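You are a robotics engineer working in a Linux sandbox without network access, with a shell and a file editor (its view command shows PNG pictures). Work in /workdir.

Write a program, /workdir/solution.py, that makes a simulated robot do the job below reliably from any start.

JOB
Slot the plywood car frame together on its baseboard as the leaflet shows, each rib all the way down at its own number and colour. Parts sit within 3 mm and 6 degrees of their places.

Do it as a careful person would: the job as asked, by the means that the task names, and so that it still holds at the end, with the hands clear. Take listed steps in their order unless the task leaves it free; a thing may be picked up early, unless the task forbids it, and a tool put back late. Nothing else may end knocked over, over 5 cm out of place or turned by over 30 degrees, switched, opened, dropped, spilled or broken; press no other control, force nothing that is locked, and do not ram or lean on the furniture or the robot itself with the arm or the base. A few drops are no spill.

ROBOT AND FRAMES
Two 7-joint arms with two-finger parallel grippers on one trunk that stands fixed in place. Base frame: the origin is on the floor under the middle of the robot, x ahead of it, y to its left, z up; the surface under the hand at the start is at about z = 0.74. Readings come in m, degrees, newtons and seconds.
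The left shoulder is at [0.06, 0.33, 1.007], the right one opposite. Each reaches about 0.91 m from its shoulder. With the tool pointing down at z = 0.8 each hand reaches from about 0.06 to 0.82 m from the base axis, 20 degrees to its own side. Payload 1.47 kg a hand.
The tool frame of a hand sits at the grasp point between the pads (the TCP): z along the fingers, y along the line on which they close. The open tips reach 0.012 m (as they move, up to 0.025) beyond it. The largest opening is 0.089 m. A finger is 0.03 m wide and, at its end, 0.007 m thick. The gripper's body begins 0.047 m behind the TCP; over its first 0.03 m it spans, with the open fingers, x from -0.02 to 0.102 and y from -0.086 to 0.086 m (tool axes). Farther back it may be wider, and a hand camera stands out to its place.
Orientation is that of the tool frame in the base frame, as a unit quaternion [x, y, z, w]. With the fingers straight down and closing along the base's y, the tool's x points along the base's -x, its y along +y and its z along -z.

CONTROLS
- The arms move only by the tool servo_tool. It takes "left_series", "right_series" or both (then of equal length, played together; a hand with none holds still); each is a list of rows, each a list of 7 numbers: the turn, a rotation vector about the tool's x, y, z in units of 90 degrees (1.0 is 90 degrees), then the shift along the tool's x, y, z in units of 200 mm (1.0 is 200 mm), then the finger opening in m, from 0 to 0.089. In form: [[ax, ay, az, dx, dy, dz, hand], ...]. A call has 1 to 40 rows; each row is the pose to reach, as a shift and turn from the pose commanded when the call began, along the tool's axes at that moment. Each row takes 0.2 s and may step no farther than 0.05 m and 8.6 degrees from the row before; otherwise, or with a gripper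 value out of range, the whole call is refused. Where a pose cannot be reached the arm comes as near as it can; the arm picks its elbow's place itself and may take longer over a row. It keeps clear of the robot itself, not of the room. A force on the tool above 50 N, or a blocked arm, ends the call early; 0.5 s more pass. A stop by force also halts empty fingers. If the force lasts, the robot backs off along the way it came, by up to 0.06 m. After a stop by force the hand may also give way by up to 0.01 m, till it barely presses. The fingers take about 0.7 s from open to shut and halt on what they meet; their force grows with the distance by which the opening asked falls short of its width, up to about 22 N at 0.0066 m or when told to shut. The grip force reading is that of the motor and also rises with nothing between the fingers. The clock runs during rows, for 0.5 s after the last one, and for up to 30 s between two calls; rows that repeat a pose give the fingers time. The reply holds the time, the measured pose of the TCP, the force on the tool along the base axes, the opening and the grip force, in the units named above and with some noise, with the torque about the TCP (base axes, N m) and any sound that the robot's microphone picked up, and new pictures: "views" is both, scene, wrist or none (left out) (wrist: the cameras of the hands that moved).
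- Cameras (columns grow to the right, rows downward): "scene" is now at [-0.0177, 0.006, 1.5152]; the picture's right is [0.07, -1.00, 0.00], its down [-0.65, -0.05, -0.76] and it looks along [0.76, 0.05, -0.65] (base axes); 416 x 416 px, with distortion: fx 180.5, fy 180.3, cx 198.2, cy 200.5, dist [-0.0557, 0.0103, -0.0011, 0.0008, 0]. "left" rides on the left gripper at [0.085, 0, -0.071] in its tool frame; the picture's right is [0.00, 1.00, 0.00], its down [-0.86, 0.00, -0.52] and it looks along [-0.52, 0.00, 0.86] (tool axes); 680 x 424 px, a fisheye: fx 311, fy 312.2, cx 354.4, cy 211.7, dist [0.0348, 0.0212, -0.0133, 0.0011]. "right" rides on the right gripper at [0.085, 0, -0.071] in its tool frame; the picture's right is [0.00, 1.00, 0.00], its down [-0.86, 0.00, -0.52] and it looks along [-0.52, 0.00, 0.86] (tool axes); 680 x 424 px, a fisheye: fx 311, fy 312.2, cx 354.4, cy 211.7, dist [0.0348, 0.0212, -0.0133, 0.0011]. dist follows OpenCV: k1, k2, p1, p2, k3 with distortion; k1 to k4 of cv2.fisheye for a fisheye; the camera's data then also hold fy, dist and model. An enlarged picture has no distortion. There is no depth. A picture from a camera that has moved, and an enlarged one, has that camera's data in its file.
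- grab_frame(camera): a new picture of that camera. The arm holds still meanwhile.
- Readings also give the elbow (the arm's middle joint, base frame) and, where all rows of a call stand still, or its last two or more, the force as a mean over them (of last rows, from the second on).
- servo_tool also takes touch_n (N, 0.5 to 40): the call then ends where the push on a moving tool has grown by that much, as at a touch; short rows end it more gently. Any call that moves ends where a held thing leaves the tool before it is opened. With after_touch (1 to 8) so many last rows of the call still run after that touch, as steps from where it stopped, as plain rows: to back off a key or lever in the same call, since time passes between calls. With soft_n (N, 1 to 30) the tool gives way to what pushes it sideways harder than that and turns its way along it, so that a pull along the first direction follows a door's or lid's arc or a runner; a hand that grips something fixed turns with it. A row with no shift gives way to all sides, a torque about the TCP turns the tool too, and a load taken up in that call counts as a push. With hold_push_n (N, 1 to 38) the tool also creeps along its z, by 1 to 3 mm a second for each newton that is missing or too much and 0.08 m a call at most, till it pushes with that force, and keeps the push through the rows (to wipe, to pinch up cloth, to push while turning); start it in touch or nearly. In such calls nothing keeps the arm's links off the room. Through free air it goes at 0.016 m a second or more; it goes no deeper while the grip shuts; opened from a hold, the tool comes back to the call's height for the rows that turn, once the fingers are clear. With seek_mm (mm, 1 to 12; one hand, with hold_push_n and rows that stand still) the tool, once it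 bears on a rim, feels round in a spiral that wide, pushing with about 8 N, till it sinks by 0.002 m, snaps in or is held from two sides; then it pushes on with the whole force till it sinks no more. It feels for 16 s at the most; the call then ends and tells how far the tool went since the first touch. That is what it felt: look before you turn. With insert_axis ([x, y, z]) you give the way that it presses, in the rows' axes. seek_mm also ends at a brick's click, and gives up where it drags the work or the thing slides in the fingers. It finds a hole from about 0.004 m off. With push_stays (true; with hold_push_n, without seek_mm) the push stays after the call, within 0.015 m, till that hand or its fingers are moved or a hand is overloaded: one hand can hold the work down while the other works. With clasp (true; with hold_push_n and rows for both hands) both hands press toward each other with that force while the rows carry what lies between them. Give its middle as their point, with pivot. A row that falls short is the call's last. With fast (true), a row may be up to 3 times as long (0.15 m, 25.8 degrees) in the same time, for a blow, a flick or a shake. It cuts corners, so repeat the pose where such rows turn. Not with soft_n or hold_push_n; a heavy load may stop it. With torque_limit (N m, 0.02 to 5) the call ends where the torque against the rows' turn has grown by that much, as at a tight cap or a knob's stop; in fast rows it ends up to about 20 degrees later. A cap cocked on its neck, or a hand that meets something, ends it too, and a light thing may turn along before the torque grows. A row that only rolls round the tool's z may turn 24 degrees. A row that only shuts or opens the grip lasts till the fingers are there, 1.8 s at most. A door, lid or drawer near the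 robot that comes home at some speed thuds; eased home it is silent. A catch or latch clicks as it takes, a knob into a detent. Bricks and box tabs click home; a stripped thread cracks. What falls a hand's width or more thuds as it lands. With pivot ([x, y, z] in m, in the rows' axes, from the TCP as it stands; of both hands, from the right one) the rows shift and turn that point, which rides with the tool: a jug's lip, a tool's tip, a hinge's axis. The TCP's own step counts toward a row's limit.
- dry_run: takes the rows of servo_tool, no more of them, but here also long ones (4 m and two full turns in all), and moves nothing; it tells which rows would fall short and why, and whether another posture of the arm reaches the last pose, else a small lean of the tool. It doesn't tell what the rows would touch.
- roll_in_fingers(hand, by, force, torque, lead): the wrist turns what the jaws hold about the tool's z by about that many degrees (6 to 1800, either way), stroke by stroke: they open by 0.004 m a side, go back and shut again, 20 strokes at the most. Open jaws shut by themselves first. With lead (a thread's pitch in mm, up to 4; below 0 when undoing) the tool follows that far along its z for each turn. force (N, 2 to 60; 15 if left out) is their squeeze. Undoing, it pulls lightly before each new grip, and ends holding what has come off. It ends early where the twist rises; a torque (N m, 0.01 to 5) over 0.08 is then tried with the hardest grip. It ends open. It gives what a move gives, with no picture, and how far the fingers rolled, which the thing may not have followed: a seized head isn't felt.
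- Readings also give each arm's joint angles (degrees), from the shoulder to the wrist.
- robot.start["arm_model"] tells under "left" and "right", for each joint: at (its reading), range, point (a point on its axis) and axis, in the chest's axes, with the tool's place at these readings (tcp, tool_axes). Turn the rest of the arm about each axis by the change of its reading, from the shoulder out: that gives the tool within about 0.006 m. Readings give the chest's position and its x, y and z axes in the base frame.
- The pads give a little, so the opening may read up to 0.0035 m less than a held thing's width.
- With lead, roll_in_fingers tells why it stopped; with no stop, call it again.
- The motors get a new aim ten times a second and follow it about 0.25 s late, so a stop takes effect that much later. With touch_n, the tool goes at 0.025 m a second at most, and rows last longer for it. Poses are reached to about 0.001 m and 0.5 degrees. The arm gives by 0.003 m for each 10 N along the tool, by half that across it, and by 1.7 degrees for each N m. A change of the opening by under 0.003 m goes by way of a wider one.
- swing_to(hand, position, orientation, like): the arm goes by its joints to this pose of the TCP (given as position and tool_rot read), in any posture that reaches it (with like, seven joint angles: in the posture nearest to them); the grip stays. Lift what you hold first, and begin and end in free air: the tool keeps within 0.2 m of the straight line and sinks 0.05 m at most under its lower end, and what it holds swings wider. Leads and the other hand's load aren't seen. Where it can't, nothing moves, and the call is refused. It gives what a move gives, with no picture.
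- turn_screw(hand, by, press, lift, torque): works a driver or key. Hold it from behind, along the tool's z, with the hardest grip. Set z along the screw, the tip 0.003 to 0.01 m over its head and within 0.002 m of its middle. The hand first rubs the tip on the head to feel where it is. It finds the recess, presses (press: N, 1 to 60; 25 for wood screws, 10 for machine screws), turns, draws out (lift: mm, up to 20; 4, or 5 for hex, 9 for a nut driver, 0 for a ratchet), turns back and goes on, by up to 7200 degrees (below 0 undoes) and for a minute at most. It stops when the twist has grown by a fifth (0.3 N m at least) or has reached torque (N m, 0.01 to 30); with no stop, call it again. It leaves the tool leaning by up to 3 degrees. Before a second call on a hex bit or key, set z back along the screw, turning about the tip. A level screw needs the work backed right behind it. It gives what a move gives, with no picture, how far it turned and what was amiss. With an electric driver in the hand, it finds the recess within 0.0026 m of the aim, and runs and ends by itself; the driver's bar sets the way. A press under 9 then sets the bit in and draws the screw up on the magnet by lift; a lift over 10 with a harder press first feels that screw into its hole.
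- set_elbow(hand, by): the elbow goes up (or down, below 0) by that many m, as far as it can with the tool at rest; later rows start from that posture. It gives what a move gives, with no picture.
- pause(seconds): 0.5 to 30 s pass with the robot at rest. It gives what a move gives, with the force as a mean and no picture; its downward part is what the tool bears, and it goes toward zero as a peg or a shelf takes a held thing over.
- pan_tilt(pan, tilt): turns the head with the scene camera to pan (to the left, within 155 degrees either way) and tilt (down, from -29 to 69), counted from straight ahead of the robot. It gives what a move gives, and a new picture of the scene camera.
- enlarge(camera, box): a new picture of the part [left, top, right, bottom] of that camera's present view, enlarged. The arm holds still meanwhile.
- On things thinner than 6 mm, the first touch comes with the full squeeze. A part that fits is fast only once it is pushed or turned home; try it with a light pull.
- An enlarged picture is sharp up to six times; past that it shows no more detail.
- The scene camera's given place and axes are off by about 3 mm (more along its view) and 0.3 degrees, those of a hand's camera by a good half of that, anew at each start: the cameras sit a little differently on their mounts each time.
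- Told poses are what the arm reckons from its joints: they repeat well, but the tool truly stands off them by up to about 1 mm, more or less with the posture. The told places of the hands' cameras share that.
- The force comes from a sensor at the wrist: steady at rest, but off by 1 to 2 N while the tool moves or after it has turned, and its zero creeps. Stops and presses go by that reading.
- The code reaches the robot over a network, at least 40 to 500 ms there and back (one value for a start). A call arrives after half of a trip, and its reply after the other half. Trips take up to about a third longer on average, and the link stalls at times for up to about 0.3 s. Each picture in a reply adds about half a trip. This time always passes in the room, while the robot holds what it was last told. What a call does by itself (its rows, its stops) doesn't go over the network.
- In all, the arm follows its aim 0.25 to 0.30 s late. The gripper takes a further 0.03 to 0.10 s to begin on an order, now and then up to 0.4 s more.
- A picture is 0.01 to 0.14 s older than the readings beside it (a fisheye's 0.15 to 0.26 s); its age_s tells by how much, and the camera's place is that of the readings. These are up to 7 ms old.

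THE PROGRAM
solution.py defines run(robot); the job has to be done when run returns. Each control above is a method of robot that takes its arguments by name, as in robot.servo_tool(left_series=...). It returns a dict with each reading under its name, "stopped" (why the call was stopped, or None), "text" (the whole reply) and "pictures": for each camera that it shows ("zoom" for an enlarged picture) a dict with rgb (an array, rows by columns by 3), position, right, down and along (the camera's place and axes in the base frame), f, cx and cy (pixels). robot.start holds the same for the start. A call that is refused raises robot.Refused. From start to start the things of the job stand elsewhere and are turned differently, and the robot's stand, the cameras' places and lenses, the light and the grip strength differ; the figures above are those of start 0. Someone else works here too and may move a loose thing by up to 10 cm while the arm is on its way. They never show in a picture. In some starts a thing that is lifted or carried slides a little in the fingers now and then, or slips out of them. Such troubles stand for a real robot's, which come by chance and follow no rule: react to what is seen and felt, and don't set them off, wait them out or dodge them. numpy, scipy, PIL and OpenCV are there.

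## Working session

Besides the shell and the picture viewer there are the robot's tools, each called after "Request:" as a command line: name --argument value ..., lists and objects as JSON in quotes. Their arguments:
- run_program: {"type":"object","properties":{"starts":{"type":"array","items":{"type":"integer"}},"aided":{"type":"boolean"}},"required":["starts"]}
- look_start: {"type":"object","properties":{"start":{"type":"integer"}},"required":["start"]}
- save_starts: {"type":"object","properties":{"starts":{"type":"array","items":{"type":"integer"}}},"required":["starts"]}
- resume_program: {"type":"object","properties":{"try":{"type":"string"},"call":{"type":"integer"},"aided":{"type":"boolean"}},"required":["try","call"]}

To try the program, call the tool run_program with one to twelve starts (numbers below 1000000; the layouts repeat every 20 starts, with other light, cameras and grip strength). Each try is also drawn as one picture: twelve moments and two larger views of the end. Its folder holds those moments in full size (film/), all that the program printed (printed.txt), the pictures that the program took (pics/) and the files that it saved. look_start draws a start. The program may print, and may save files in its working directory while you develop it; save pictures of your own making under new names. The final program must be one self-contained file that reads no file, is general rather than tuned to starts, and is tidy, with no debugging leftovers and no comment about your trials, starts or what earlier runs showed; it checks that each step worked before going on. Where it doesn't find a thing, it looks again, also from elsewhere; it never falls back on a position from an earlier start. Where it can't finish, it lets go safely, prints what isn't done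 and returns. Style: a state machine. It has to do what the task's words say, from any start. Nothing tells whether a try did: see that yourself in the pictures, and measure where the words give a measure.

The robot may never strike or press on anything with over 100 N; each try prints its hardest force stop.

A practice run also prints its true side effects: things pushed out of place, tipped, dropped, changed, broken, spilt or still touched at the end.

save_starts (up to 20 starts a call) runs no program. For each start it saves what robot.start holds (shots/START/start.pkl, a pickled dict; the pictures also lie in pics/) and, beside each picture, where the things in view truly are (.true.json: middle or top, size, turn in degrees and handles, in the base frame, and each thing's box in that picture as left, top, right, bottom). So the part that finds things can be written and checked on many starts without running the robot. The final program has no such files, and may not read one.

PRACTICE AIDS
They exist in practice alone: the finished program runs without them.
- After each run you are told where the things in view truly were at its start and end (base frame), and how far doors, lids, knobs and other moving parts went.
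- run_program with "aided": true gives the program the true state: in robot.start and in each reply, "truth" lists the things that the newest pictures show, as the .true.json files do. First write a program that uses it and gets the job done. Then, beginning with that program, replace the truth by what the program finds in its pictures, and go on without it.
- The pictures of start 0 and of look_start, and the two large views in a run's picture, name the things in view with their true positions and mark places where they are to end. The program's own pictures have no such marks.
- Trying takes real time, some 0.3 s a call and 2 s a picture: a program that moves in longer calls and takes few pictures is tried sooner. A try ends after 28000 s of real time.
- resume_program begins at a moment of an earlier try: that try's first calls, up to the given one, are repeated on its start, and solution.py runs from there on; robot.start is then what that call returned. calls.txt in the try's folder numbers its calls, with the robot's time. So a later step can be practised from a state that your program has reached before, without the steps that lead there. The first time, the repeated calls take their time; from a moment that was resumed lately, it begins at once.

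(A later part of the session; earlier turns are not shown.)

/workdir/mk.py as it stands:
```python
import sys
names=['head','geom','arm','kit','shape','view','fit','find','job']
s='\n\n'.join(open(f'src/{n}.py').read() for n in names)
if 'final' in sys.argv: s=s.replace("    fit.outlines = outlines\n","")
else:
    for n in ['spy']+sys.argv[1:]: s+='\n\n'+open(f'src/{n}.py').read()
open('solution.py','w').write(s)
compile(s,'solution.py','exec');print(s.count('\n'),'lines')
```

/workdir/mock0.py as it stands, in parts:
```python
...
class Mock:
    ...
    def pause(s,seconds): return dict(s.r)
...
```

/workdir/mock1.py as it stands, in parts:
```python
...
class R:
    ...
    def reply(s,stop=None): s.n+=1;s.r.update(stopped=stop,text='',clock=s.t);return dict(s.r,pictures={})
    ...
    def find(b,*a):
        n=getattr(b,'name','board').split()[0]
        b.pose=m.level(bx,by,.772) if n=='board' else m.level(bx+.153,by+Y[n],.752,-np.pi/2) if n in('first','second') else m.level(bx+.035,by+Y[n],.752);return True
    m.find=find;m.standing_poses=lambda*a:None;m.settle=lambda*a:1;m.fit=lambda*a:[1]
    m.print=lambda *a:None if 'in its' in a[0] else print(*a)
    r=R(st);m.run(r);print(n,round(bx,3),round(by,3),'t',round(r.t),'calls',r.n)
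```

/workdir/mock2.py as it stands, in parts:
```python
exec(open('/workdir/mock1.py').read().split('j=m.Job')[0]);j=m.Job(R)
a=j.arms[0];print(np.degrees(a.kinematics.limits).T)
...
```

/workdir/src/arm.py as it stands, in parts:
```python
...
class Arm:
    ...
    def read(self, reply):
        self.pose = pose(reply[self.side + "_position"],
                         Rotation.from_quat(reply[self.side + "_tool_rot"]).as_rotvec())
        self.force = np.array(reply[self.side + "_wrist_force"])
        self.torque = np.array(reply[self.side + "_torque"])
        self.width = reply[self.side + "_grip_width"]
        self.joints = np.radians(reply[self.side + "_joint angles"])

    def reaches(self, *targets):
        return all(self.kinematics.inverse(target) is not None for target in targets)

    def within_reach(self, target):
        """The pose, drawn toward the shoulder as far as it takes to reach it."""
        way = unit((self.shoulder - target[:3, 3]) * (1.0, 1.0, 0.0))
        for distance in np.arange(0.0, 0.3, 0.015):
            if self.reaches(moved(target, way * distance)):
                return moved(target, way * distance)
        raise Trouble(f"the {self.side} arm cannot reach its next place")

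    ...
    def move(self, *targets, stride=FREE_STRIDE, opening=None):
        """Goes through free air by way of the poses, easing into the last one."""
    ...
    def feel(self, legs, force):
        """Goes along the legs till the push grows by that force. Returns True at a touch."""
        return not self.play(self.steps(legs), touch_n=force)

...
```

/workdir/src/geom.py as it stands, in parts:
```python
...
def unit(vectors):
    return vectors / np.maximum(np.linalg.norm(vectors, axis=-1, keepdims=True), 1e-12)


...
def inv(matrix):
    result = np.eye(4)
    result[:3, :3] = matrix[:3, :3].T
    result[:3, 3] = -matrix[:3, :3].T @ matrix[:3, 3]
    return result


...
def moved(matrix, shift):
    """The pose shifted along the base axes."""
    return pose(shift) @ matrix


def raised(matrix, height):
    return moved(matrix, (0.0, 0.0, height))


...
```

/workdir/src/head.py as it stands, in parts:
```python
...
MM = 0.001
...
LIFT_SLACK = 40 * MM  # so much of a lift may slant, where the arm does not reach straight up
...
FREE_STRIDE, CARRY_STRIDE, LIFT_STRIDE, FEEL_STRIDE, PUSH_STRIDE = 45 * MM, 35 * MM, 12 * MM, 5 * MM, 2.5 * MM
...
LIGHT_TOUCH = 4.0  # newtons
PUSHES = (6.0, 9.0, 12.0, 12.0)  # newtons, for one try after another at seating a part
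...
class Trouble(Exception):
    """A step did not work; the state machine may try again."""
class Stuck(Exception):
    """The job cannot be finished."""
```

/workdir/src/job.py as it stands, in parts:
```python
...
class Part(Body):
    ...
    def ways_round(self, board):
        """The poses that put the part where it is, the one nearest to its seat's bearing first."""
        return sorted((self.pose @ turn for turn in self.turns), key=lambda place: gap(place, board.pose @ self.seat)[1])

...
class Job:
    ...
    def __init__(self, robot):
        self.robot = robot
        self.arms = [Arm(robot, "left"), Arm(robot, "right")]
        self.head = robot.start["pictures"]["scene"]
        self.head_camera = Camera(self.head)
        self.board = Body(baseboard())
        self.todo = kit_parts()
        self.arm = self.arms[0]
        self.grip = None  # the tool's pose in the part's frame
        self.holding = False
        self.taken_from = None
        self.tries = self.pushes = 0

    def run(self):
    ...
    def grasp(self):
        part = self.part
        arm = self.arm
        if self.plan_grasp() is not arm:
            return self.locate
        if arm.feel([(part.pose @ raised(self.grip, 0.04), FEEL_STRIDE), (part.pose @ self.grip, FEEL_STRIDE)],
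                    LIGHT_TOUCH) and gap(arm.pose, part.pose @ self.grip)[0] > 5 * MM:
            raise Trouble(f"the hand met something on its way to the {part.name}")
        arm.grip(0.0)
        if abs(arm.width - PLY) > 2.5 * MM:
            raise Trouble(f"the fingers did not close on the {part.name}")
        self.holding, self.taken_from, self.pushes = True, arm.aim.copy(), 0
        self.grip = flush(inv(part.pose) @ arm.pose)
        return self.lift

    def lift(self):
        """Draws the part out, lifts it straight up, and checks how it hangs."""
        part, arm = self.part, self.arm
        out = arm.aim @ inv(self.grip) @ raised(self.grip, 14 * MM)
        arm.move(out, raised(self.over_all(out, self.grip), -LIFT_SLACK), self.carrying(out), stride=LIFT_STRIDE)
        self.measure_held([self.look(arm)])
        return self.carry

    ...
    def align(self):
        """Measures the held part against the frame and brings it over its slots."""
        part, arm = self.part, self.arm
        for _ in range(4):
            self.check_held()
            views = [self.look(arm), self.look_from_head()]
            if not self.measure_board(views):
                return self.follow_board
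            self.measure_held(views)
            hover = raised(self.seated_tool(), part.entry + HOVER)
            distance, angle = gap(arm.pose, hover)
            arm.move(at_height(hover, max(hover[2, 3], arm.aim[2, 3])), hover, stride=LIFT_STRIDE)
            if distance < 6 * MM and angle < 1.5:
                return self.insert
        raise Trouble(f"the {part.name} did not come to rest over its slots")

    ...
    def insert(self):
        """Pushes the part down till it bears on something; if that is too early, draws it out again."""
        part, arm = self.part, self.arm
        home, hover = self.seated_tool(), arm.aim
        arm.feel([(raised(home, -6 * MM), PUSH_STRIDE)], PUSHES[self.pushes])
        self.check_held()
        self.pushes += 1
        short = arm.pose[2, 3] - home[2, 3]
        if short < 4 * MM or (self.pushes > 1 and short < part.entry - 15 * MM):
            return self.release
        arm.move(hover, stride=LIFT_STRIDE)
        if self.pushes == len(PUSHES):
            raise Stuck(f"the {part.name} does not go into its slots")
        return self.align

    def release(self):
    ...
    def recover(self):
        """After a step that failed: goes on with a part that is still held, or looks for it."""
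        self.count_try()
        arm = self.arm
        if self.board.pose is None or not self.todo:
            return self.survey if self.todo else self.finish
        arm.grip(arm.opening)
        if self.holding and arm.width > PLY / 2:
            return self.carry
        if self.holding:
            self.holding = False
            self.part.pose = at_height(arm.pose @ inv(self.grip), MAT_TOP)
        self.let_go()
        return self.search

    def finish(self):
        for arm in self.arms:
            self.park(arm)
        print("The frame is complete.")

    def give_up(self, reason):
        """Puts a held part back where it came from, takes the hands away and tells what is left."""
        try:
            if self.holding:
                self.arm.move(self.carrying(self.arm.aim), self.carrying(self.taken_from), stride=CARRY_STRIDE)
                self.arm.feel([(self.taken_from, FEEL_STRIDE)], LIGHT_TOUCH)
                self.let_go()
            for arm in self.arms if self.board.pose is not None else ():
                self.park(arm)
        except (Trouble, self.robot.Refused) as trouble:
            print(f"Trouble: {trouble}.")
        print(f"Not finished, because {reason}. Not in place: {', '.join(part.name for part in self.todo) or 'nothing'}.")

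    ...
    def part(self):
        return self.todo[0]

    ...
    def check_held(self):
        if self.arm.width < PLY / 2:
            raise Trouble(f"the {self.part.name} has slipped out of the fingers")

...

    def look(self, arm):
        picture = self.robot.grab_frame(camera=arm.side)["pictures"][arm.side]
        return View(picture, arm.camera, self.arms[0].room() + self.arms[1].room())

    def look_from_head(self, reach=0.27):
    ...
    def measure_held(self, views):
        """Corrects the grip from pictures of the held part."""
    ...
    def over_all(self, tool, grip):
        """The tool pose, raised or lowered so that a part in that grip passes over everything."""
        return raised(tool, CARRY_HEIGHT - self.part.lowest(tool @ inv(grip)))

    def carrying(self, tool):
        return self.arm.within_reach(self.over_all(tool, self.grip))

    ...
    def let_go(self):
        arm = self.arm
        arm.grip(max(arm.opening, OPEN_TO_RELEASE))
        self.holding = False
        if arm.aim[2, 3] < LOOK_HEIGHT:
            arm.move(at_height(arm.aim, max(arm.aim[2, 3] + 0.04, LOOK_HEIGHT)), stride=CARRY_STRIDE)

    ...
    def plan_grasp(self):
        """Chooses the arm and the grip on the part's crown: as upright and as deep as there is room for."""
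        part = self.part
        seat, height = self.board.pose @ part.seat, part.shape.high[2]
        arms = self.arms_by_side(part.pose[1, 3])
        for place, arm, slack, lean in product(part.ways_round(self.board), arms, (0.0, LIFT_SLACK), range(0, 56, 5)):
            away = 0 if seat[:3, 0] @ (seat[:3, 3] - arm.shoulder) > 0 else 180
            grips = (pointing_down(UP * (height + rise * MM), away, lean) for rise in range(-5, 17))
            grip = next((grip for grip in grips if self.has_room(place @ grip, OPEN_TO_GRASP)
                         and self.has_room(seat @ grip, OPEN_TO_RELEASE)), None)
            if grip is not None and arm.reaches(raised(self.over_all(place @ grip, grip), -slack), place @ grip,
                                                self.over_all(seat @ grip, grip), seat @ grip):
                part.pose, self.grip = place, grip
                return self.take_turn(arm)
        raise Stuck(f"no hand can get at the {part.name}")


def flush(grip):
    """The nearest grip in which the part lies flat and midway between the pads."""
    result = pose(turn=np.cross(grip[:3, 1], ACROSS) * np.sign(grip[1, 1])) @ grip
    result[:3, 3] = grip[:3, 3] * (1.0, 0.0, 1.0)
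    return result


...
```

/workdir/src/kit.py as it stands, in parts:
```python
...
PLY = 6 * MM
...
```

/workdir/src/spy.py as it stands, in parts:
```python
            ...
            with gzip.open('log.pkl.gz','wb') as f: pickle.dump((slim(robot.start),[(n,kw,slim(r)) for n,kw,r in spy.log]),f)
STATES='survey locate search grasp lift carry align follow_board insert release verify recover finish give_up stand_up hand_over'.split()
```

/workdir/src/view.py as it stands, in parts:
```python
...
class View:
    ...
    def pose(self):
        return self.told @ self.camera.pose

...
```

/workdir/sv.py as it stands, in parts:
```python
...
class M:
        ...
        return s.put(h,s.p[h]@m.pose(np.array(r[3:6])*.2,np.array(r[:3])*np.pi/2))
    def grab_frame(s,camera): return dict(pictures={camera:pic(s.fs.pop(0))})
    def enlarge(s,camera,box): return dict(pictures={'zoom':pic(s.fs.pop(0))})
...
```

```bash
cd /workdir; python - <<'E'
def sub(f,a,b,n=1):
    s=open(f).read();assert s.count(a)>=1,(f,a);open(f,'w').write(s.replace(a,b) if n==0 else s.replace(a,b,n))
J='src/job.py'
sub(J,'''    def look(self, arm):
        picture''','''    def look(self, arm):
        """A picture from that hand, once it has come to rest."""
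        arm.read(self.robot.pause(seconds=0.5))
        picture''')
sub(J,'''        """Draws the part out, lifts it straight up, and checks how it hangs."""''','''        """Draws the part out and lifts it straight up."""''')
sub(J,'''        self.measure_held([self.look(arm)])
        return self.carry''','''        self.check_held()
        return self.carry''')
sub(J,'''        self.holding, self.taken_from, self.pushes = True, arm.aim.copy(), 0
        self.grip = flush(inv(part.pose) @ arm.pose)
''','''        self.grip = flush(inv(part.pose) @ arm.pose)
        self.holding, self.taken_from, self.misses = True, arm.aim @ inv(self.grip), 0
''')
sub(J,'''        self.tries = self.pushes = 0
''','''        self.tries = 0  # for the part in work
        self.misses = 0  # with the present grip
''')
sub(J,'''PUSHES[self.pushes])
        self.check_held()
        self.pushes += 1
        short = arm.pose[2, 3] - home[2, 3]
        if short < 4 * MM or (self.pushes > 1 and short < part.entry - 15 * MM):
            return self.release
        arm.move(hover, stride=LIFT_STRIDE)
        if self.pushes == len(PUSHES):
            raise Stuck(f"the {part.name} does not go into its slots")
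        return self.align
''','''PUSHES[self.misses])
        self.check_held()
        short = arm.pose[2, 3] - home[2, 3]
        if short < 4 * MM or (self.misses > 0 and short < part.entry - 15 * MM):
            return self.release
        arm.move(hover, stride=LIFT_STRIDE)
        raise Trouble(f"the {part.name} did not go into its slots")
''')
sub(J,'''        if self.holding and arm.width > PLY / 2:
            return self.carry
''','''        if self.holding and arm.width > PLY / 2:
            self.misses += 1
            return self.carry if self.misses < len(PUSHES) else self.put_back
''')
sub(J,'''    def finish(self):''','''    def put_back(self):
        """Returns the held part to where it came from, so that it can be taken anew."""
        arm, down = self.arm, self.taken_from @ self.grip
        arm.move(self.carrying(arm.aim), self.carrying(down), raised(self.over_all(down, self.grip), -LIFT_SLACK),
                 stride=CARRY_STRIDE)
        arm.feel([(down, FEEL_STRIDE)], LIGHT_TOUCH)
        self.let_go()
        self.part.pose = self.taken_from
        return self.locate

    def finish(self):''')
sub(J,'''                self.arm.move(self.carrying(self.arm.aim), self.carrying(self.taken_from), stride=CARRY_STRIDE)
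                self.arm.feel([(self.taken_from, FEEL_STRIDE)], LIGHT_TOUCH)
                self.let_go()
''','''                self.put_back()
''')
sub(J,'''        for place, arm, slack, lean in product(part.ways_round(self.board), arms, (0.0, LIFT_SLACK), range(0, 56, 5)):''','''        for place, arm, spare, lean in product(part.ways_round(self.board), arms, SPARE_REACH, range(0, 51, 5)):''')
sub(J,'''            if grip is not None and arm.reaches(raised(self.over_all(place @ grip, grip), -slack), place @ grip,
                                                self.over_all(seat @ grip, grip), seat @ grip):
''','''            if grip is not None and all(arm.reaches(tool, arm.farther(self.over_all(tool, grip), spare))
                                        for tool in (place @ grip, seat @ grip)):
''')
sub('src/arm.py','''    def within_reach(self, target):
        """The pose, drawn toward the shoulder as far as it takes to reach it."""
        way = unit((self.shoulder - target[:3, 3]) * (1.0, 1.0, 0.0))
        for distance in np.arange(0.0, 0.3, 0.015):
            if self.reaches(moved(target, way * distance)):
                return moved(target, way * distance)
''','''    def farther(self, target, distance):
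        """The pose at the same height, that much farther from the shoulder."""
        return moved(target, distance * unit((target[:3, 3] - self.shoulder) * (1.0, 1.0, 0.0)))

    def within_reach(self, target):
        """The pose, drawn toward the shoulder as far as it takes to reach it."""
        for distance in np.arange(0.0, -0.3, -0.015):
            if self.reaches(self.farther(target, distance)):
                return self.farther(target, distance)
''')
sub('src/head.py','''HOVER = ''','''SPARE_REACH = (30 * MM, 15 * MM, 0.0, -10 * MM)  # at carrying height, the best first
HOVER = ''')
sub('src/spy.py','finish give_up','put_back finish give_up')
s=open('mock1.py').read()
s=s.replace("    def grab_frame","    def pause(s,seconds): s.t+=seconds;return s.reply()\n    def grab_frame").replace("m.find=find;","m.find=find;m.guesses=lambda b,*a:(find(b),[b.pose])[1];m.wrong_colour=lambda*a:False;")
s=s.replace("print(n,round(bx,3)","print([l.split()[3:5]+l.split()[-2:] for l in open('/tmp/dev.txt') if 'grasp>' in l and 'lean=0' not in l]);print(n,round(bx,3)")
open('mock1.py','w').write(s)
sub('sv.py',"    def grab_frame","    def pause(s,seconds): return s.r\n    def grab_frame")
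E
python mk.py; time python mock1.py 4 5 6 8 10 13
```

```text
1339 lines
   far right [ 0.633 -0.291  0.919] 247
The frame is complete.
[['second', 'r', 'up=-5.0', 'lean=45'], ['yellow', 'r', 'up=3.0', 'lean=10'], ['teal', 'r', 'up=-5.0', 'lean=25'], ['purple', 'r', 'up=4.0', 'lean=45']]
4 0.6 0.155 t 345 calls 300
The frame is complete.
[['first', 'l', 'up=-5.0', 'lean=25'], ['second', 'r', 'up=-5.0', 'lean=50'], ['red', 'l', 'up=14.0', 'lean=5'], ['teal', 'r', 'up=-5.0', 'lean=5'], ['purple', 'r', 'up=-4.0', 'lean=20']]
5 0.6 0.055 t 344 calls 300
The frame is complete.
[['first', 'l', 'up=-5.0', 'lean=5'], ['second', 'r', 'up=-5.0', 'lean=5'], ['red', 'l', 'up=14.0', 'lean=5']]
6 0.55 0.005 t 343 calls 300
The frame is complete.
[]
8 0.45 0.055 t 344 calls 300
The frame is complete.
[['first', 'l', 'up=-5.0', 'lean=15'], ['red', 'l', 'up=16.0', 'lean=15']]
10 0.55 -0.045 t 344 calls 300
The frame is complete.
[['second', 'r', 'up=-5.0', 'lean=30'], ['teal', 'r', 'up=-5.0', 'lean=15'], ['purple', 'r', 'up=3.0', 'lean=40']]
13 0.55 0.155 t 345 calls 300
real	0m12.164s
user	0m11.757s
sys	0m0.574s
```

```bash
cd /workdir; python - <<'E'
def sub(f,a,b,n=1):
    s=open(f).read();assert s.count(a)>=1,(f,a);open(f,'w').write(s.replace(a,b) if n==0 else s.replace(a,b,n))
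J='src/job.py'
sub(J,'''        for place, arm, spare, lean in product(part.ways_round(self.board), arms, SPARE_REACH, range(0, 51, 5)):''','''        postures = sorted(product(range(0, 51, 5), SPARE_REACH), key=lambda choice: choice[0] - 0.8 * choice[1] / MM)
        for place, arm, (lean, spare) in product(part.ways_round(self.board), arms, postures):''')
sub('src/head.py','  # at carrying height, the best first','  # at carrying height')
E
python mk.py; time python mock1.py 4 5 6 8 10 13
```

```text
1340 lines
   far right [ 0.633 -0.291  0.919] 247
The frame is complete.
[['second', 'r', 'up=-5.0', 'lean=35'], ['yellow', 'r', 'up=3.0', 'lean=10'], ['teal', 'r', 'up=-5.0', 'lean=25'], ['purple', 'r', 'up=4.0', 'lean=45']]
4 0.6 0.155 t 345 calls 300
The frame is complete.
[['first', 'l', 'up=-5.0', 'lean=5'], ['second', 'r', 'up=-5.0', 'lean=20'], ['red', 'l', 'up=14.0', 'lean=5'], ['teal', 'r', 'up=-5.0', 'lean=5'], ['purple', 'r', 'up=-4.0', 'lean=20']]
5 0.6 0.055 t 344 calls 300
The frame is complete.
[['first', 'l', 'up=-5.0', 'lean=5'], ['second', 'r', 'up=-5.0', 'lean=5'], ['red', 'l', 'up=14.0', 'lean=5']]
6 0.55 0.005 t 343 calls 300
The frame is complete.
[]
8 0.45 0.055 t 344 calls 300
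The frame is complete.
[['red', 'l', 'up=16.0', 'lean=15']]
10 0.55 -0.045 t 344 calls 300
The frame is complete.
[['second', 'r', 'up=-5.0', 'lean=30'], ['teal', 'r', 'up=-5.0', 'lean=15'], ['purple', 'r', 'up=3.0', 'lean=40']]
13 0.55 0.155 t 345 calls 300
real	0m11.313s
user	0m10.854s
sys	0m0.580s
```

Request:
run_program --starts '[20,21,22,23,24,25,26,27,28,29,30,31]' --aided true

```text
start 20: the program ran to its end; ended at 474 s after 315 calls; force stops 0; side effects: none; picture: runs/018_start20/film.png
truly, at the start (base frame, m): side profile middle [0.753, 0.295, 0.803], turned -90.0 degrees; side profile middle [0.753, -0.085, 0.803], turned -90.0 degrees; red taped rib middle [0.635, 0.395, 0.775], turned 0.0 degrees; orange taped rib middle [0.635, -0.23, 0.78], turned 0.0 degrees; yellow taped rib middle [0.635, -0.14, 0.784], turned 0.0 degrees; green taped rib middle [0.635, 0.485, 0.796], turned 0.0 degrees; teal taped rib middle [0.635, -0.185, 0.8], turned 0.0 degrees; blue taped rib middle [0.635, 0.35, 0.797], turned 0.0 degrees; purple taped rib middle [0.635, -0.275, 0.789], turned 0.0 degrees; black taped rib middle [0.635, 0.44, 0.784], turned 0.0 degrees
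truly, at the end (base frame, m): side profile middle [0.566, 0.105, 0.815], turned -90.0 degrees; side profile middle [0.634, 0.105, 0.815], turned -90.0 degrees; red taped rib middle [0.6, -0.035, 0.795], turned 0.0 degrees; orange taped rib middle [0.599, 0.005, 0.8], turned 0.0 degrees; yellow taped rib middle [0.599, 0.045, 0.804], turned 0.0 degrees; green taped rib middle [0.599, 0.085, 0.816], turned 0.0 degrees; teal taped rib middle [0.599, 0.125, 0.82], turned 0.0 degrees; blue taped rib middle [0.599, 0.165, 0.817], turned 0.0 degrees; purple taped rib middle [0.635, -0.276, 0.789], turned 0.0 degrees; black taped rib middle [0.635, 0.44, 0.784], turned 0.0 degrees; grooved baseboard middle [0.6, 0.105, 0.762], turned -90.0 degrees; frame board middle [0.635, 0.105, 0.752], turned -90.0 degrees
Trouble: the purple rib is not in the fingers as expected.
Trouble: the purple rib is not in the fingers as expected.
Trouble: the purple rib is not in the fingers as expected.
Trouble: the purple rib is not in the fingers as expected.
Trouble: the purple rib is not in the fingers as expected.
Trouble: the purple rib is not in the fingers as expected.
Trouble: the purple rib is not in the fingers as expected.
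Trouble: the purple rib is not in the fingers as expected.
Not finished, because too many tries have failed. Not in place: purple rib, black rib.

start 21: the program ran to its end; ended at 462 s after 304 calls; force stops 0; side effects: none; picture: runs/018_start21/film.png
truly, at the start (base frame, m): side profile middle [0.603, 0.345, 0.803], turned -90.0 degrees; side profile middle [0.603, -0.035, 0.803], turned -90.0 degrees; red taped rib middle [0.485, 0.445, 0.775], turned 0.0 degrees; orange taped rib middle [0.485, -0.18, 0.78], turned 0.0 degrees; yellow taped rib middle [0.485, -0.09, 0.784], turned 0.0 degrees; green taped rib middle [0.485, 0.535, 0.796], turned 0.0 degrees; teal taped rib middle [0.485, -0.135, 0.8], turned 0.0 degrees; blue taped rib middle [0.485, 0.4, 0.797], turned 0.0 degrees; purple taped rib middle [0.485, -0.225, 0.789], turned 0.0 degrees; black taped rib middle [0.485, 0.49, 0.784], turned 0.0 degrees; grooved baseboard middle [0.45, 0.155, 0.762], turned -90.0 degrees; frame board middle [0.485, 0.155, 0.752], turned -90.0 degrees; frame leaflet middle [0.774, 0.248, 0.873], turned -91.0 degrees
truly, at the end (base frame, m): side profile middle [0.416, 0.156, 0.815], turned -90.0 degrees; side profile middle [0.484, 0.156, 0.815], turned -90.0 degrees; red taped rib middle [0.45, 0.015, 0.795], turned 0.0 degrees; orange taped rib middle [0.45, 0.055, 0.8], turned 0.0 degrees; yellow taped rib middle [0.45, 0.095, 0.804], turned 0.0 degrees; green taped rib middle [0.45, 0.136, 0.816], turned 0.0 degrees; teal taped rib middle [0.45, 0.175, 0.82], turned 0.0 degrees; blue taped rib middle [0.45, 0.216, 0.817], turned 0.0 degrees; purple taped rib middle [0.451, 0.255, 0.809], turned 0.0 degrees; black taped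 rib middle [0.451, 0.296, 0.804], turned 0.0 degrees; frame leaflet middle [0.774, 0.248, 0.873], turned -91.0 degrees; grooved baseboard middle [0.45, 0.155, 0.762], turned -90.0 degrees; frame board middle [0.485, 0.155, 0.752], turned -90.0 degrees
The frame is complete.

start 22: the program ran to its end; ended at 563 s after 330 calls; force stops 0; side effects: none; picture: runs/018_start22/film.png
truly, at the start (base frame, m): side profile middle [0.703, 0.345, 0.803], turned -90.0 degrees; side profile middle [0.703, -0.035, 0.803], turned -90.0 degrees; red taped rib middle [0.585, 0.445, 0.775], turned 0.0 degrees; orange taped rib middle [0.585, -0.18, 0.78], turned 0.0 degrees; yellow taped rib middle [0.585, -0.09, 0.784], turned 0.0 degrees; green taped rib middle [0.585, 0.535, 0.796], turned 0.0 degrees; teal taped rib middle [0.585, -0.135, 0.8], turned 0.0 degrees; blue taped rib middle [0.585, 0.4, 0.797], turned 0.0 degrees; purple taped rib middle [0.585, -0.225, 0.789], turned 0.0 degrees; black taped rib middle [0.585, 0.49, 0.784], turned 0.0 degrees; grooved baseboard middle [0.55, 0.155, 0.762], turned -90.0 degrees; frame board middle [0.585, 0.155, 0.752], turned -90.0 degrees; frame leaflet middle [0.873, 0.161, 0.873], turned -86.0 degrees
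truly, at the end (base frame, m): side profile middle [0.516, 0.155, 0.815], turned -90.0 degrees; side profile middle [0.584, 0.155, 0.815], turned -90.0 degrees; red taped rib middle [0.55, 0.015, 0.795], turned 0.0 degrees; orange taped rib middle [0.55, 0.055, 0.8], turned 0.0 degrees; yellow taped rib middle [0.55, 0.095, 0.804], turned 0.0 degrees; green taped rib middle [0.55, 0.135, 0.816], turned 0.0 degrees; teal taped rib middle [0.55, 0.175, 0.82], turned 0.0 degrees; blue taped rib middle [0.551, 0.215, 0.817], turned 0.0 degrees; purple taped rib middle [0.551, 0.255, 0.809], turned 0.0 degrees; black taped rib middle [0.551, 0.294, 0.804], turned 0.0 degrees; grooved baseboard middle [0.55, 0.155, 0.762], turned -90.0 degrees; frame board middle [0.585, 0.155, 0.752], turned -90.0 degrees
   STOP 181 311.6 stopped in row 10 (left hand): the held thing left the tool; the commanded pose is now the
Trouble: the left arm was stopped on its way.
The frame is complete.

start 23: the program ran to its end; ended at 499 s after 324 calls; force stops 0; side effects: none; picture: runs/018_start23/film.png
truly, at the start (base frame, m): side profile middle [0.703, 0.195, 0.803], turned -90.0 degrees; side profile middle [0.703, -0.185, 0.803], turned -90.0 degrees; red taped rib middle [0.585, 0.295, 0.775], turned 0.0 degrees; orange taped rib middle [0.585, -0.33, 0.78], turned 0.0 degrees; yellow taped rib middle [0.585, -0.24, 0.784], turned 0.0 degrees; green taped rib middle [0.585, 0.385, 0.796], turned 0.0 degrees; teal taped rib middle [0.585, -0.285, 0.8], turned 0.0 degrees; blue taped rib middle [0.585, 0.25, 0.797], turned 0.0 degrees; purple taped rib middle [0.585, -0.375, 0.789], turned 0.0 degrees; black taped rib middle [0.585, 0.34, 0.784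], turned 0.0 degrees; grooved baseboard middle [0.55, 0.005, 0.762], turned -90.0 degrees; frame board middle [0.585, 0.005, 0.752], turned -90.0 degrees
truly, at the end (base frame, m): side profile middle [0.516, 0.005, 0.815], turned -90.0 degrees; side profile middle [0.584, 0.006, 0.815], turned -90.0 degrees; red taped rib middle [0.55, -0.135, 0.795], turned 0.0 degrees; orange taped rib middle [0.55, -0.095, 0.8], turned 0.0 degrees; yellow taped rib middle [0.55, -0.055, 0.804], turned 0.0 degrees; green taped rib middle [0.551, -0.015, 0.816], turned 0.0 degrees; teal taped rib middle [0.551, 0.025, 0.82], turned 0.0 degrees; blue taped rib middle [0.551, 0.065, 0.817], turned 0.0 degrees; purple taped rib middle [0.55, 0.106, 0.809], turned 0.0 degrees; black taped rib middle [0.55, 0.146, 0.804], turned 0.0 degrees; grooved baseboard middle [0.55, 0.005, 0.762], turned -90.0 degrees; frame board middle [0.585, 0.005, 0.752], turned -90.0 degrees
The frame is complete.

start 24: the program ran to its end; ended at 414 s after 281 calls; force stops 0; side effects: none; picture: runs/018_start24/film.png
truly, at the start (base frame, m): side profile middle [0.753, 0.345, 0.803], turned -90.0 degrees; side profile middle [0.753, -0.035, 0.803], turned -90.0 degrees; red taped rib middle [0.635, 0.445, 0.775], turned 0.0 degrees; orange taped rib middle [0.635, -0.18, 0.78], turned 0.0 degrees; yellow taped rib middle [0.635, -0.09, 0.784], turned 0.0 degrees; green taped rib middle [0.635, 0.535, 0.796], turned 0.0 degrees; teal taped rib middle [0.635, -0.135, 0.8], turned 0.0 degrees; blue taped rib middle [0.635, 0.4, 0.797], turned 0.0 degrees; purple taped rib middle [0.635, -0.225, 0.789], turned 0.0 degrees; black taped rib middle [0.635, 0.49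, 0.784], turned 0.0 degrees; grooved baseboard middle [0.6, 0.155, 0.762], turned -90.0 degrees; frame board middle [0.635, 0.155, 0.752], turned -90.0 degrees
truly, at the end (base frame, m): side profile middle [0.564, 0.154, 0.815], turned -90.0 degrees; side profile middle [0.632, 0.155, 0.815], turned -90.0 degrees; red taped rib middle [0.599, 0.015, 0.795], turned 0.0 degrees; orange taped rib middle [0.599, 0.055, 0.8], turned 0.0 degrees; yellow taped rib middle [0.599, 0.094, 0.804], turned 0.0 degrees; green taped rib middle [0.635, 0.535, 0.796], turned 0.0 degrees; teal taped rib middle [0.635, -0.135, 0.8], turned 0.0 degrees; blue taped rib middle [0.635, 0.4, 0.797], turned 0.0 degrees; purple taped rib middle [0.635, -0.225, 0.789], turned 0.0 degrees; black taped rib middle [0.635, 0.49, 0.784], turned 0.0 degrees; grooved baseboard middle [0.6, 0.155, 0.762], turned -90.0 degrees; frame board middle [0.635, 0.155, 0.752], turned -90.0 degrees
Not finished, because too many tries have failed. Not in place: yellow rib, green rib, teal rib, blue rib, purple rib, black rib.

start 25: the program ran to its end; ended at 424 s after 223 calls; force stops 0; side effects: none; picture: runs/018_start25/film.png
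truly, at the start (base frame, m): side profile middle [0.753, 0.245, 0.803], turned -90.0 degrees; side profile middle [0.753, -0.135, 0.803], turned -90.0 degrees; red taped rib middle [0.635, 0.345, 0.775], turned 0.0 degrees; orange taped rib middle [0.635, -0.28, 0.78], turned 0.0 degrees; yellow taped rib middle [0.635, -0.19, 0.784], turned 0.0 degrees; green taped rib middle [0.635, 0.435, 0.796], turned 0.0 degrees; teal taped rib middle [0.635, -0.235, 0.8], turned 0.0 degrees; blue taped rib middle [0.635, 0.3, 0.797], turned 0.0 degrees; purple taped rib middle [0.635, -0.325, 0.789], turned 0.0 degrees; black taped rib middle [0.635, 0.39, 0.784], turned 0.0 degrees; grooved baseboard middle [0.6, 0.055, 0.762], turned -90.0 degrees; frame board middle [0.635, 0.055, 0.752], turned -90.0 degrees
truly, at the end (base frame, m): side profile middle [0.566, 0.055, 0.815], turned -90.0 degrees; side profile middle [0.634, 0.055, 0.815], turned -90.0 degrees; red taped rib middle [0.6, -0.085, 0.795], turned 0.0 degrees; orange taped rib middle [0.6, -0.045, 0.8], turned 0.0 degrees; yellow taped rib middle [0.6, -0.005, 0.804], turned 0.0 degrees; green taped rib middle [0.609, 0.307, 0.807], turned 0.0 degrees; teal taped rib middle [0.635, -0.235, 0.8], turned 0.0 degrees; blue taped rib middle [0.635, 0.295, 0.797], turned 0.0 degrees; purple taped rib middle [0.635, -0.325, 0.789], turned 0.0 degrees; black taped rib middle [0.635, 0.39, 0.784], turned 0.0 degrees; grooved baseboard middle [0.6, 0.055, 0.762], turned -90.0 degrees; frame board middle [0.635, 0.055, 0.752], turned -90.0 degrees
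Trouble: the yellow rib has slipped out of the fingers.
   STOP 154 296.9 stopped in row 1 (right hand): the held thing left the tool; the commanded pose is now the
   STOP 205 390.1 stopped in row 10 (left hand): the held thing left the tool; the commanded pose is now the
Trouble: the left arm was stopped on its way.
Not finished, because no hand can get at the green rib. Not in place: green rib, teal rib, blue rib, purple rib, black rib.

start 26: the program ran to its end; ended at 552 s after 328 calls; force stops 0; side effects: none; picture: runs/018_start26/film.png
truly, at the start (base frame, m): side profile middle [0.703, 0.195, 0.803], turned -90.0 degrees; side profile middle [0.703, -0.185, 0.803], turned -90.0 degrees; red taped rib middle [0.585, 0.295, 0.775], turned 0.0 degrees; orange taped rib middle [0.585, -0.33, 0.78], turned 0.0 degrees; yellow taped rib middle [0.585, -0.24, 0.784], turned 0.0 degrees; green taped rib middle [0.585, 0.385, 0.796], turned 0.0 degrees; teal taped rib middle [0.585, -0.285, 0.8], turned 0.0 degrees; blue taped rib middle [0.585, 0.25, 0.797], turned 0.0 degrees; purple taped rib middle [0.585, -0.375, 0.789], turned 0.0 degrees; black taped rib middle [0.585, 0.34, 0.784], turned 0.0 degrees; grooved baseboard middle [0.55, 0.005, 0.762], turned -90.0 degrees; frame board middle [0.585, 0.005, 0.752], turned -90.0 degrees
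truly, at the end (base frame, m): side profile middle [0.516, 0.005, 0.815], turned -90.0 degrees; side profile middle [0.584, 0.006, 0.815], turned -90.0 degrees; red taped rib middle [0.55, -0.135, 0.795], turned 0.0 degrees; orange taped rib middle [0.55, -0.095, 0.8], turned 0.0 degrees; yellow taped rib middle [0.55, -0.055, 0.804], turned 0.0 degrees; green taped rib middle [0.55, -0.015, 0.816], turned 0.0 degrees; teal taped rib middle [0.55, 0.025, 0.82], turned 0.0 degrees; blue taped rib middle [0.55, 0.065, 0.817], turned 0.0 degrees; purple taped rib middle [0.55, 0.106, 0.809], turned 0.0 degrees; black taped rib middle [0.55, 0.145, 0.804], turned 0.0 degrees; grooved baseboard middle [0.55, 0.005, 0.762], turned -90.0 degrees; frame board middle [0.585, 0.005, 0.752], turned -90.0 degrees
Trouble: the teal rib did not go into its slots.
The frame is complete.

start 27: the program ran to its end; ended at 602 s after 351 calls; force stops 0; side effects: none; picture: runs/018_start27/film.png
truly, at the start (base frame, m): side profile middle [0.753, 0.295, 0.803], turned -90.0 degrees; side profile middle [0.753, -0.085, 0.803], turned -90.0 degrees; red taped rib middle [0.635, 0.395, 0.775], turned 0.0 degrees; orange taped rib middle [0.635, -0.23, 0.78], turned 0.0 degrees; yellow taped rib middle [0.635, -0.14, 0.784], turned 0.0 degrees; green taped rib middle [0.635, 0.485, 0.796], turned 0.0 degrees; teal taped rib middle [0.635, -0.185, 0.8], turned 0.0 degrees; blue taped rib middle [0.635, 0.35, 0.797], turned 0.0 degrees; purple taped rib middle [0.635, -0.275, 0.789], turned 0.0 degrees; black taped rib middle [0.635, 0.44, 0.784], turned 0.0 degrees; grooved baseboard middle [0.6, 0.105, 0.762], turned -90.0 degrees; frame board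 middle [0.635, 0.105, 0.752], turned -90.0 degrees
truly, at the end (base frame, m): side profile middle [0.566, 0.105, 0.815], turned -90.0 degrees; side profile middle [0.634, 0.105, 0.815], turned -90.0 degrees; red taped rib middle [0.6, -0.035, 0.795], turned 0.0 degrees; orange taped rib middle [0.6, 0.005, 0.8], turned 0.0 degrees; yellow taped rib middle [0.6, 0.045, 0.804], turned 0.0 degrees; green taped rib middle [0.6, 0.085, 0.816], turned 0.0 degrees; teal taped rib middle [0.6, 0.125, 0.82], turned 0.0 degrees; blue taped rib middle [0.601, 0.165, 0.817], turned 0.0 degrees; purple taped rib middle [0.636, -0.274, 0.789], turned 0.0 degrees; black taped rib middle [0.635, 0.44, 0.784], turned 0.0 degrees; grooved baseboard middle [0.6, 0.105, 0.762], turned -90.0 degrees; frame board middle [0.635, 0.105, 0.752], turned -90.0 degrees
Trouble: the green rib did not go into its slots.
Trouble: the teal rib has slipped out of the fingers.
   STOP 222 390.6 stopped in row 1 (right hand): the held thing left the tool; the commanded pose is now the
Trouble: the purple rib is not in the fingers as expected.
Trouble: the purple rib is not in the fingers as expected.
Trouble: the purple rib is not in the fingers as expected.
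Trouble: the purple rib is not in the fingers as expected.
Trouble: the purple rib is not in the fingers as expected.
Trouble: the purple rib is not in the fingers as expected.
Trouble: the purple rib is not in the fingers as expected.
Trouble: the purple rib is not in the fingers as expected.
Not finished, because too many tries have failed. Not in place: purple rib, black rib.

start 28: the program ran to its end; ended at 583 s after 357 calls; force stops 0; side effects: none; picture: runs/018_start28/film.png
truly, at the start (base frame, m): side profile middle [0.603, 0.245, 0.803], turned -90.0 degrees; side profile middle [0.603, -0.135, 0.803], turned -90.0 degrees; red taped rib middle [0.485, 0.345, 0.775], turned 0.0 degrees; orange taped rib middle [0.485, -0.28, 0.78], turned 0.0 degrees; yellow taped rib middle [0.485, -0.19, 0.784], turned 0.0 degrees; green taped rib middle [0.485, 0.435, 0.796], turned 0.0 degrees; teal taped rib middle [0.485, -0.235, 0.8], turned 0.0 degrees; blue taped rib middle [0.485, 0.3, 0.797], turned 0.0 degrees; purple taped rib middle [0.485, -0.325, 0.789], turned 0.0 degrees; black taped rib middle [0.485, 0.39, 0.784], turned 0.0 degrees; grooved baseboard middle [0.45, 0.055, 0.762], turned -90.0 degrees; frame board middle [0.485, 0.055, 0.752], turned -90.0 degrees; frame leaflet middle [0.834, 0.09, 0.873], turned -94.0 degrees
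truly, at the end (base frame, m): side profile middle [0.416, 0.054, 0.815], turned -90.0 degrees; side profile middle [0.484, 0.055, 0.815], turned -90.0 degrees; red taped rib middle [0.45, -0.086, 0.795], turned 0.0 degrees; orange taped rib middle [0.45, -0.046, 0.8], turned 0.0 degrees; yellow taped rib middle [0.45, -0.006, 0.804], turned 0.0 degrees; green taped rib middle [0.451, 0.034, 0.816], turned 0.0 degrees; teal taped rib middle [0.451, 0.074, 0.82], turned 0.0 degrees; blue taped rib middle [0.451, 0.114, 0.817], turned 0.0 degrees; purple taped rib middle [0.451, 0.154, 0.809], turned 0.0 degrees; black taped rib middle [0.471, 0.294, 0.767], turned 0.0 degrees; grooved baseboard middle [0.45, 0.055, 0.762], turned -90.0 degrees; frame board middle [0.485, 0.055, 0.752], turned -90.0 degrees
   STOP 182 302.1 stopped in row 12 (left hand): the held thing left the tool; the commanded pose is now the
Trouble: the left arm was stopped on its way.
   STOP 312 509.7 stopped in row 11 (left hand): the held thing left the tool; the commanded pose is now the
Trouble: the left arm was stopped on its way.
   STOP 339 554.3 stopped in row 7 (left hand): the held thing left the tool; the commanded pose is now the 
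Trouble: the left arm was stopped on its way.
Not finished, because no hand can get at the black rib. Not in place: black rib.

start 29: the program ran to its end; ended at 507 s after 329 calls; force stops 0; side effects: none; picture: runs/018_start29/film.png
truly, at the start (base frame, m): side profile middle [0.653, 0.245, 0.803], turned -90.0 degrees; side profile middle [0.653, -0.135, 0.803], turned -90.0 degrees; red taped rib middle [0.535, 0.345, 0.775], turned 0.0 degrees; orange taped rib middle [0.535, -0.28, 0.78], turned 0.0 degrees; yellow taped rib middle [0.535, -0.19, 0.784], turned 0.0 degrees; green taped rib middle [0.535, 0.435, 0.796], turned 0.0 degrees; teal taped rib middle [0.535, -0.235, 0.8], turned 0.0 degrees; blue taped rib middle [0.535, 0.3, 0.797], turned 0.0 degrees; purple taped rib middle [0.535, -0.325, 0.789], turned 0.0 degrees; black taped rib middle [0.535, 0.39, 0.784], turned 0.0 degrees; grooved baseboard middle [0.5, 0.055, 0.762], turned -90.0 degrees; frame board middle [0.535, 0.055, 0.752], turned -90.0 degrees
truly, at the end (base frame, m): side profile middle [0.469, 0.055, 0.815], turned -90.0 degrees; side profile middle [0.537, 0.055, 0.815], turned -90.0 degrees; red taped rib middle [0.501, -0.085, 0.795], turned 0.0 degrees; orange taped rib middle [0.501, -0.045, 0.8], turned 0.0 degrees; yellow taped rib middle [0.501, -0.005, 0.804], turned 0.0 degrees; green taped rib middle [0.501, 0.035, 0.816], turned 0.0 degrees; teal taped rib middle [0.501, 0.075, 0.82], turned 0.0 degrees; blue taped rib middle [0.501, 0.115, 0.817], turned 0.0 degrees; purple taped rib middle [0.501, 0.155, 0.809], turned 0.0 degrees; black taped rib middle [0.501, 0.195, 0.804], turned 0.0 degrees; grooved baseboard middle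 [0.5, 0.055, 0.762], turned -90.0 degrees; frame board middle [0.535, 0.055, 0.752], turned -90.0 degrees; frame leaflet middle [0.814, 0.119, 0.873], turned -93.0 degrees
   STOP 74 132.3 stopped in row 13 (right hand): the held thing left the tool; the commanded pose is now th
Trouble: the right arm was stopped on its way.
The frame is complete.

start 30: the program ran to its end; ended at 539 s after 300 calls; force stops 0; side effects: none; picture: runs/018_start30/film.png
truly, at the start (base frame, m): side profile middle [0.703, 0.145, 0.803], turned -90.0 degrees; side profile middle [0.703, -0.235, 0.803], turned -90.0 degrees; red taped rib middle [0.585, 0.245, 0.775], turned 0.0 degrees; orange taped rib middle [0.585, -0.38, 0.78], turned 0.0 degrees; yellow taped rib middle [0.585, -0.29, 0.784], turned 0.0 degrees; green taped rib middle [0.585, 0.335, 0.796], turned 0.0 degrees; teal taped rib middle [0.585, -0.335, 0.8], turned 0.0 degrees; blue taped rib middle [0.585, 0.2, 0.797], turned 0.0 degrees; purple taped rib middle [0.585, -0.425, 0.789], turned 0.0 degrees; black taped rib middle [0.585, 0.29, 0.784], turned 0.0 degrees; grooved baseboard middle [0.55, -0.045, 0.762], turned -90.0 degrees; frame board middle [0.585, -0.045, 0.752], turned -90.0 degrees
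truly, at the end (base frame, m): side profile middle [0.516, -0.045, 0.815], turned -90.0 degrees; side profile middle [0.584, -0.045, 0.815], turned -90.0 degrees; red taped rib middle [0.55, -0.185, 0.795], turned 0.0 degrees; orange taped rib middle [0.55, -0.146, 0.8], turned 0.0 degrees; yellow taped rib middle [0.549, -0.106, 0.804], turned 0.0 degrees; green taped rib middle [0.549, -0.066, 0.816], turned 0.0 degrees; teal taped rib middle [0.549, -0.026, 0.82], turned 0.0 degrees; blue taped rib middle [0.55, 0.014, 0.817], turned 0.0 degrees; purple taped rib middle [0.549, 0.054, 0.809], turned 0.0 degrees; black taped rib middle [0.55, 0.094, 0.804], turned 0.0 degrees; grooved baseboard middle [0.55, -0.045, 0.762], turned -90.0 degrees; frame board middle [0.585, -0.045, 0.752], turned -90.0 degrees
The frame is complete.

start 31: the program ran to its end; ended at 507 s after 337 calls; force stops 0; side effects: none; picture: runs/018_start31/film.png
truly, at the start (base frame, m): side profile middle [0.703, 0.195, 0.803], turned -90.0 degrees; side profile middle [0.703, -0.185, 0.803], turned -90.0 degrees; red taped rib middle [0.585, 0.295, 0.775], turned 0.0 degrees; orange taped rib middle [0.585, -0.33, 0.78], turned 0.0 degrees; yellow taped rib middle [0.585, -0.24, 0.784], turned 0.0 degrees; green taped rib middle [0.585, 0.385, 0.796], turned 0.0 degrees; teal taped rib middle [0.585, -0.285, 0.8], turned 0.0 degrees; blue taped rib middle [0.585, 0.25, 0.797], turned 0.0 degrees; purple taped rib middle [0.585, -0.375, 0.789], turned 0.0 degrees; black taped rib middle [0.585, 0.34, 0.784], turned 0.0 degrees; grooved baseboard middle [0.55, 0.005, 0.762], turned -90.0 degrees; frame board middle [0.585, 0.005, 0.752], turned -90.0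 degrees
truly, at the end (base frame, m): side profile middle [0.516, 0.005, 0.815], turned -90.0 degrees; side profile middle [0.584, 0.006, 0.815], turned -90.0 degrees; red taped rib middle [0.551, -0.135, 0.795], turned 0.0 degrees; orange taped rib middle [0.551, -0.095, 0.8], turned 0.0 degrees; yellow taped rib middle [0.551, -0.055, 0.804], turned 0.0 degrees; green taped rib middle [0.551, -0.015, 0.816], turned 0.0 degrees; teal taped rib middle [0.55, 0.025, 0.82], turned 0.0 degrees; blue taped rib middle [0.55, 0.065, 0.817], turned 0.0 degrees; purple taped rib middle [0.551, 0.106, 0.809], turned 0.0 degrees; black taped rib middle [0.551, 0.145, 0.804], turned 0.0 degrees; grooved baseboard middle [0.55, 0.005, 0.762], turned -90.0 degrees; frame board middle [0.585, 0.005, 0.752], turned -90.0 degrees
   STOP 153 236.5 stopped in row 8 (right hand): the held thing left the tool; the commanded pose is now the
Trouble: the right arm was stopped on its way.
Trouble: the green rib did not go into its slots.
The frame is complete.
```

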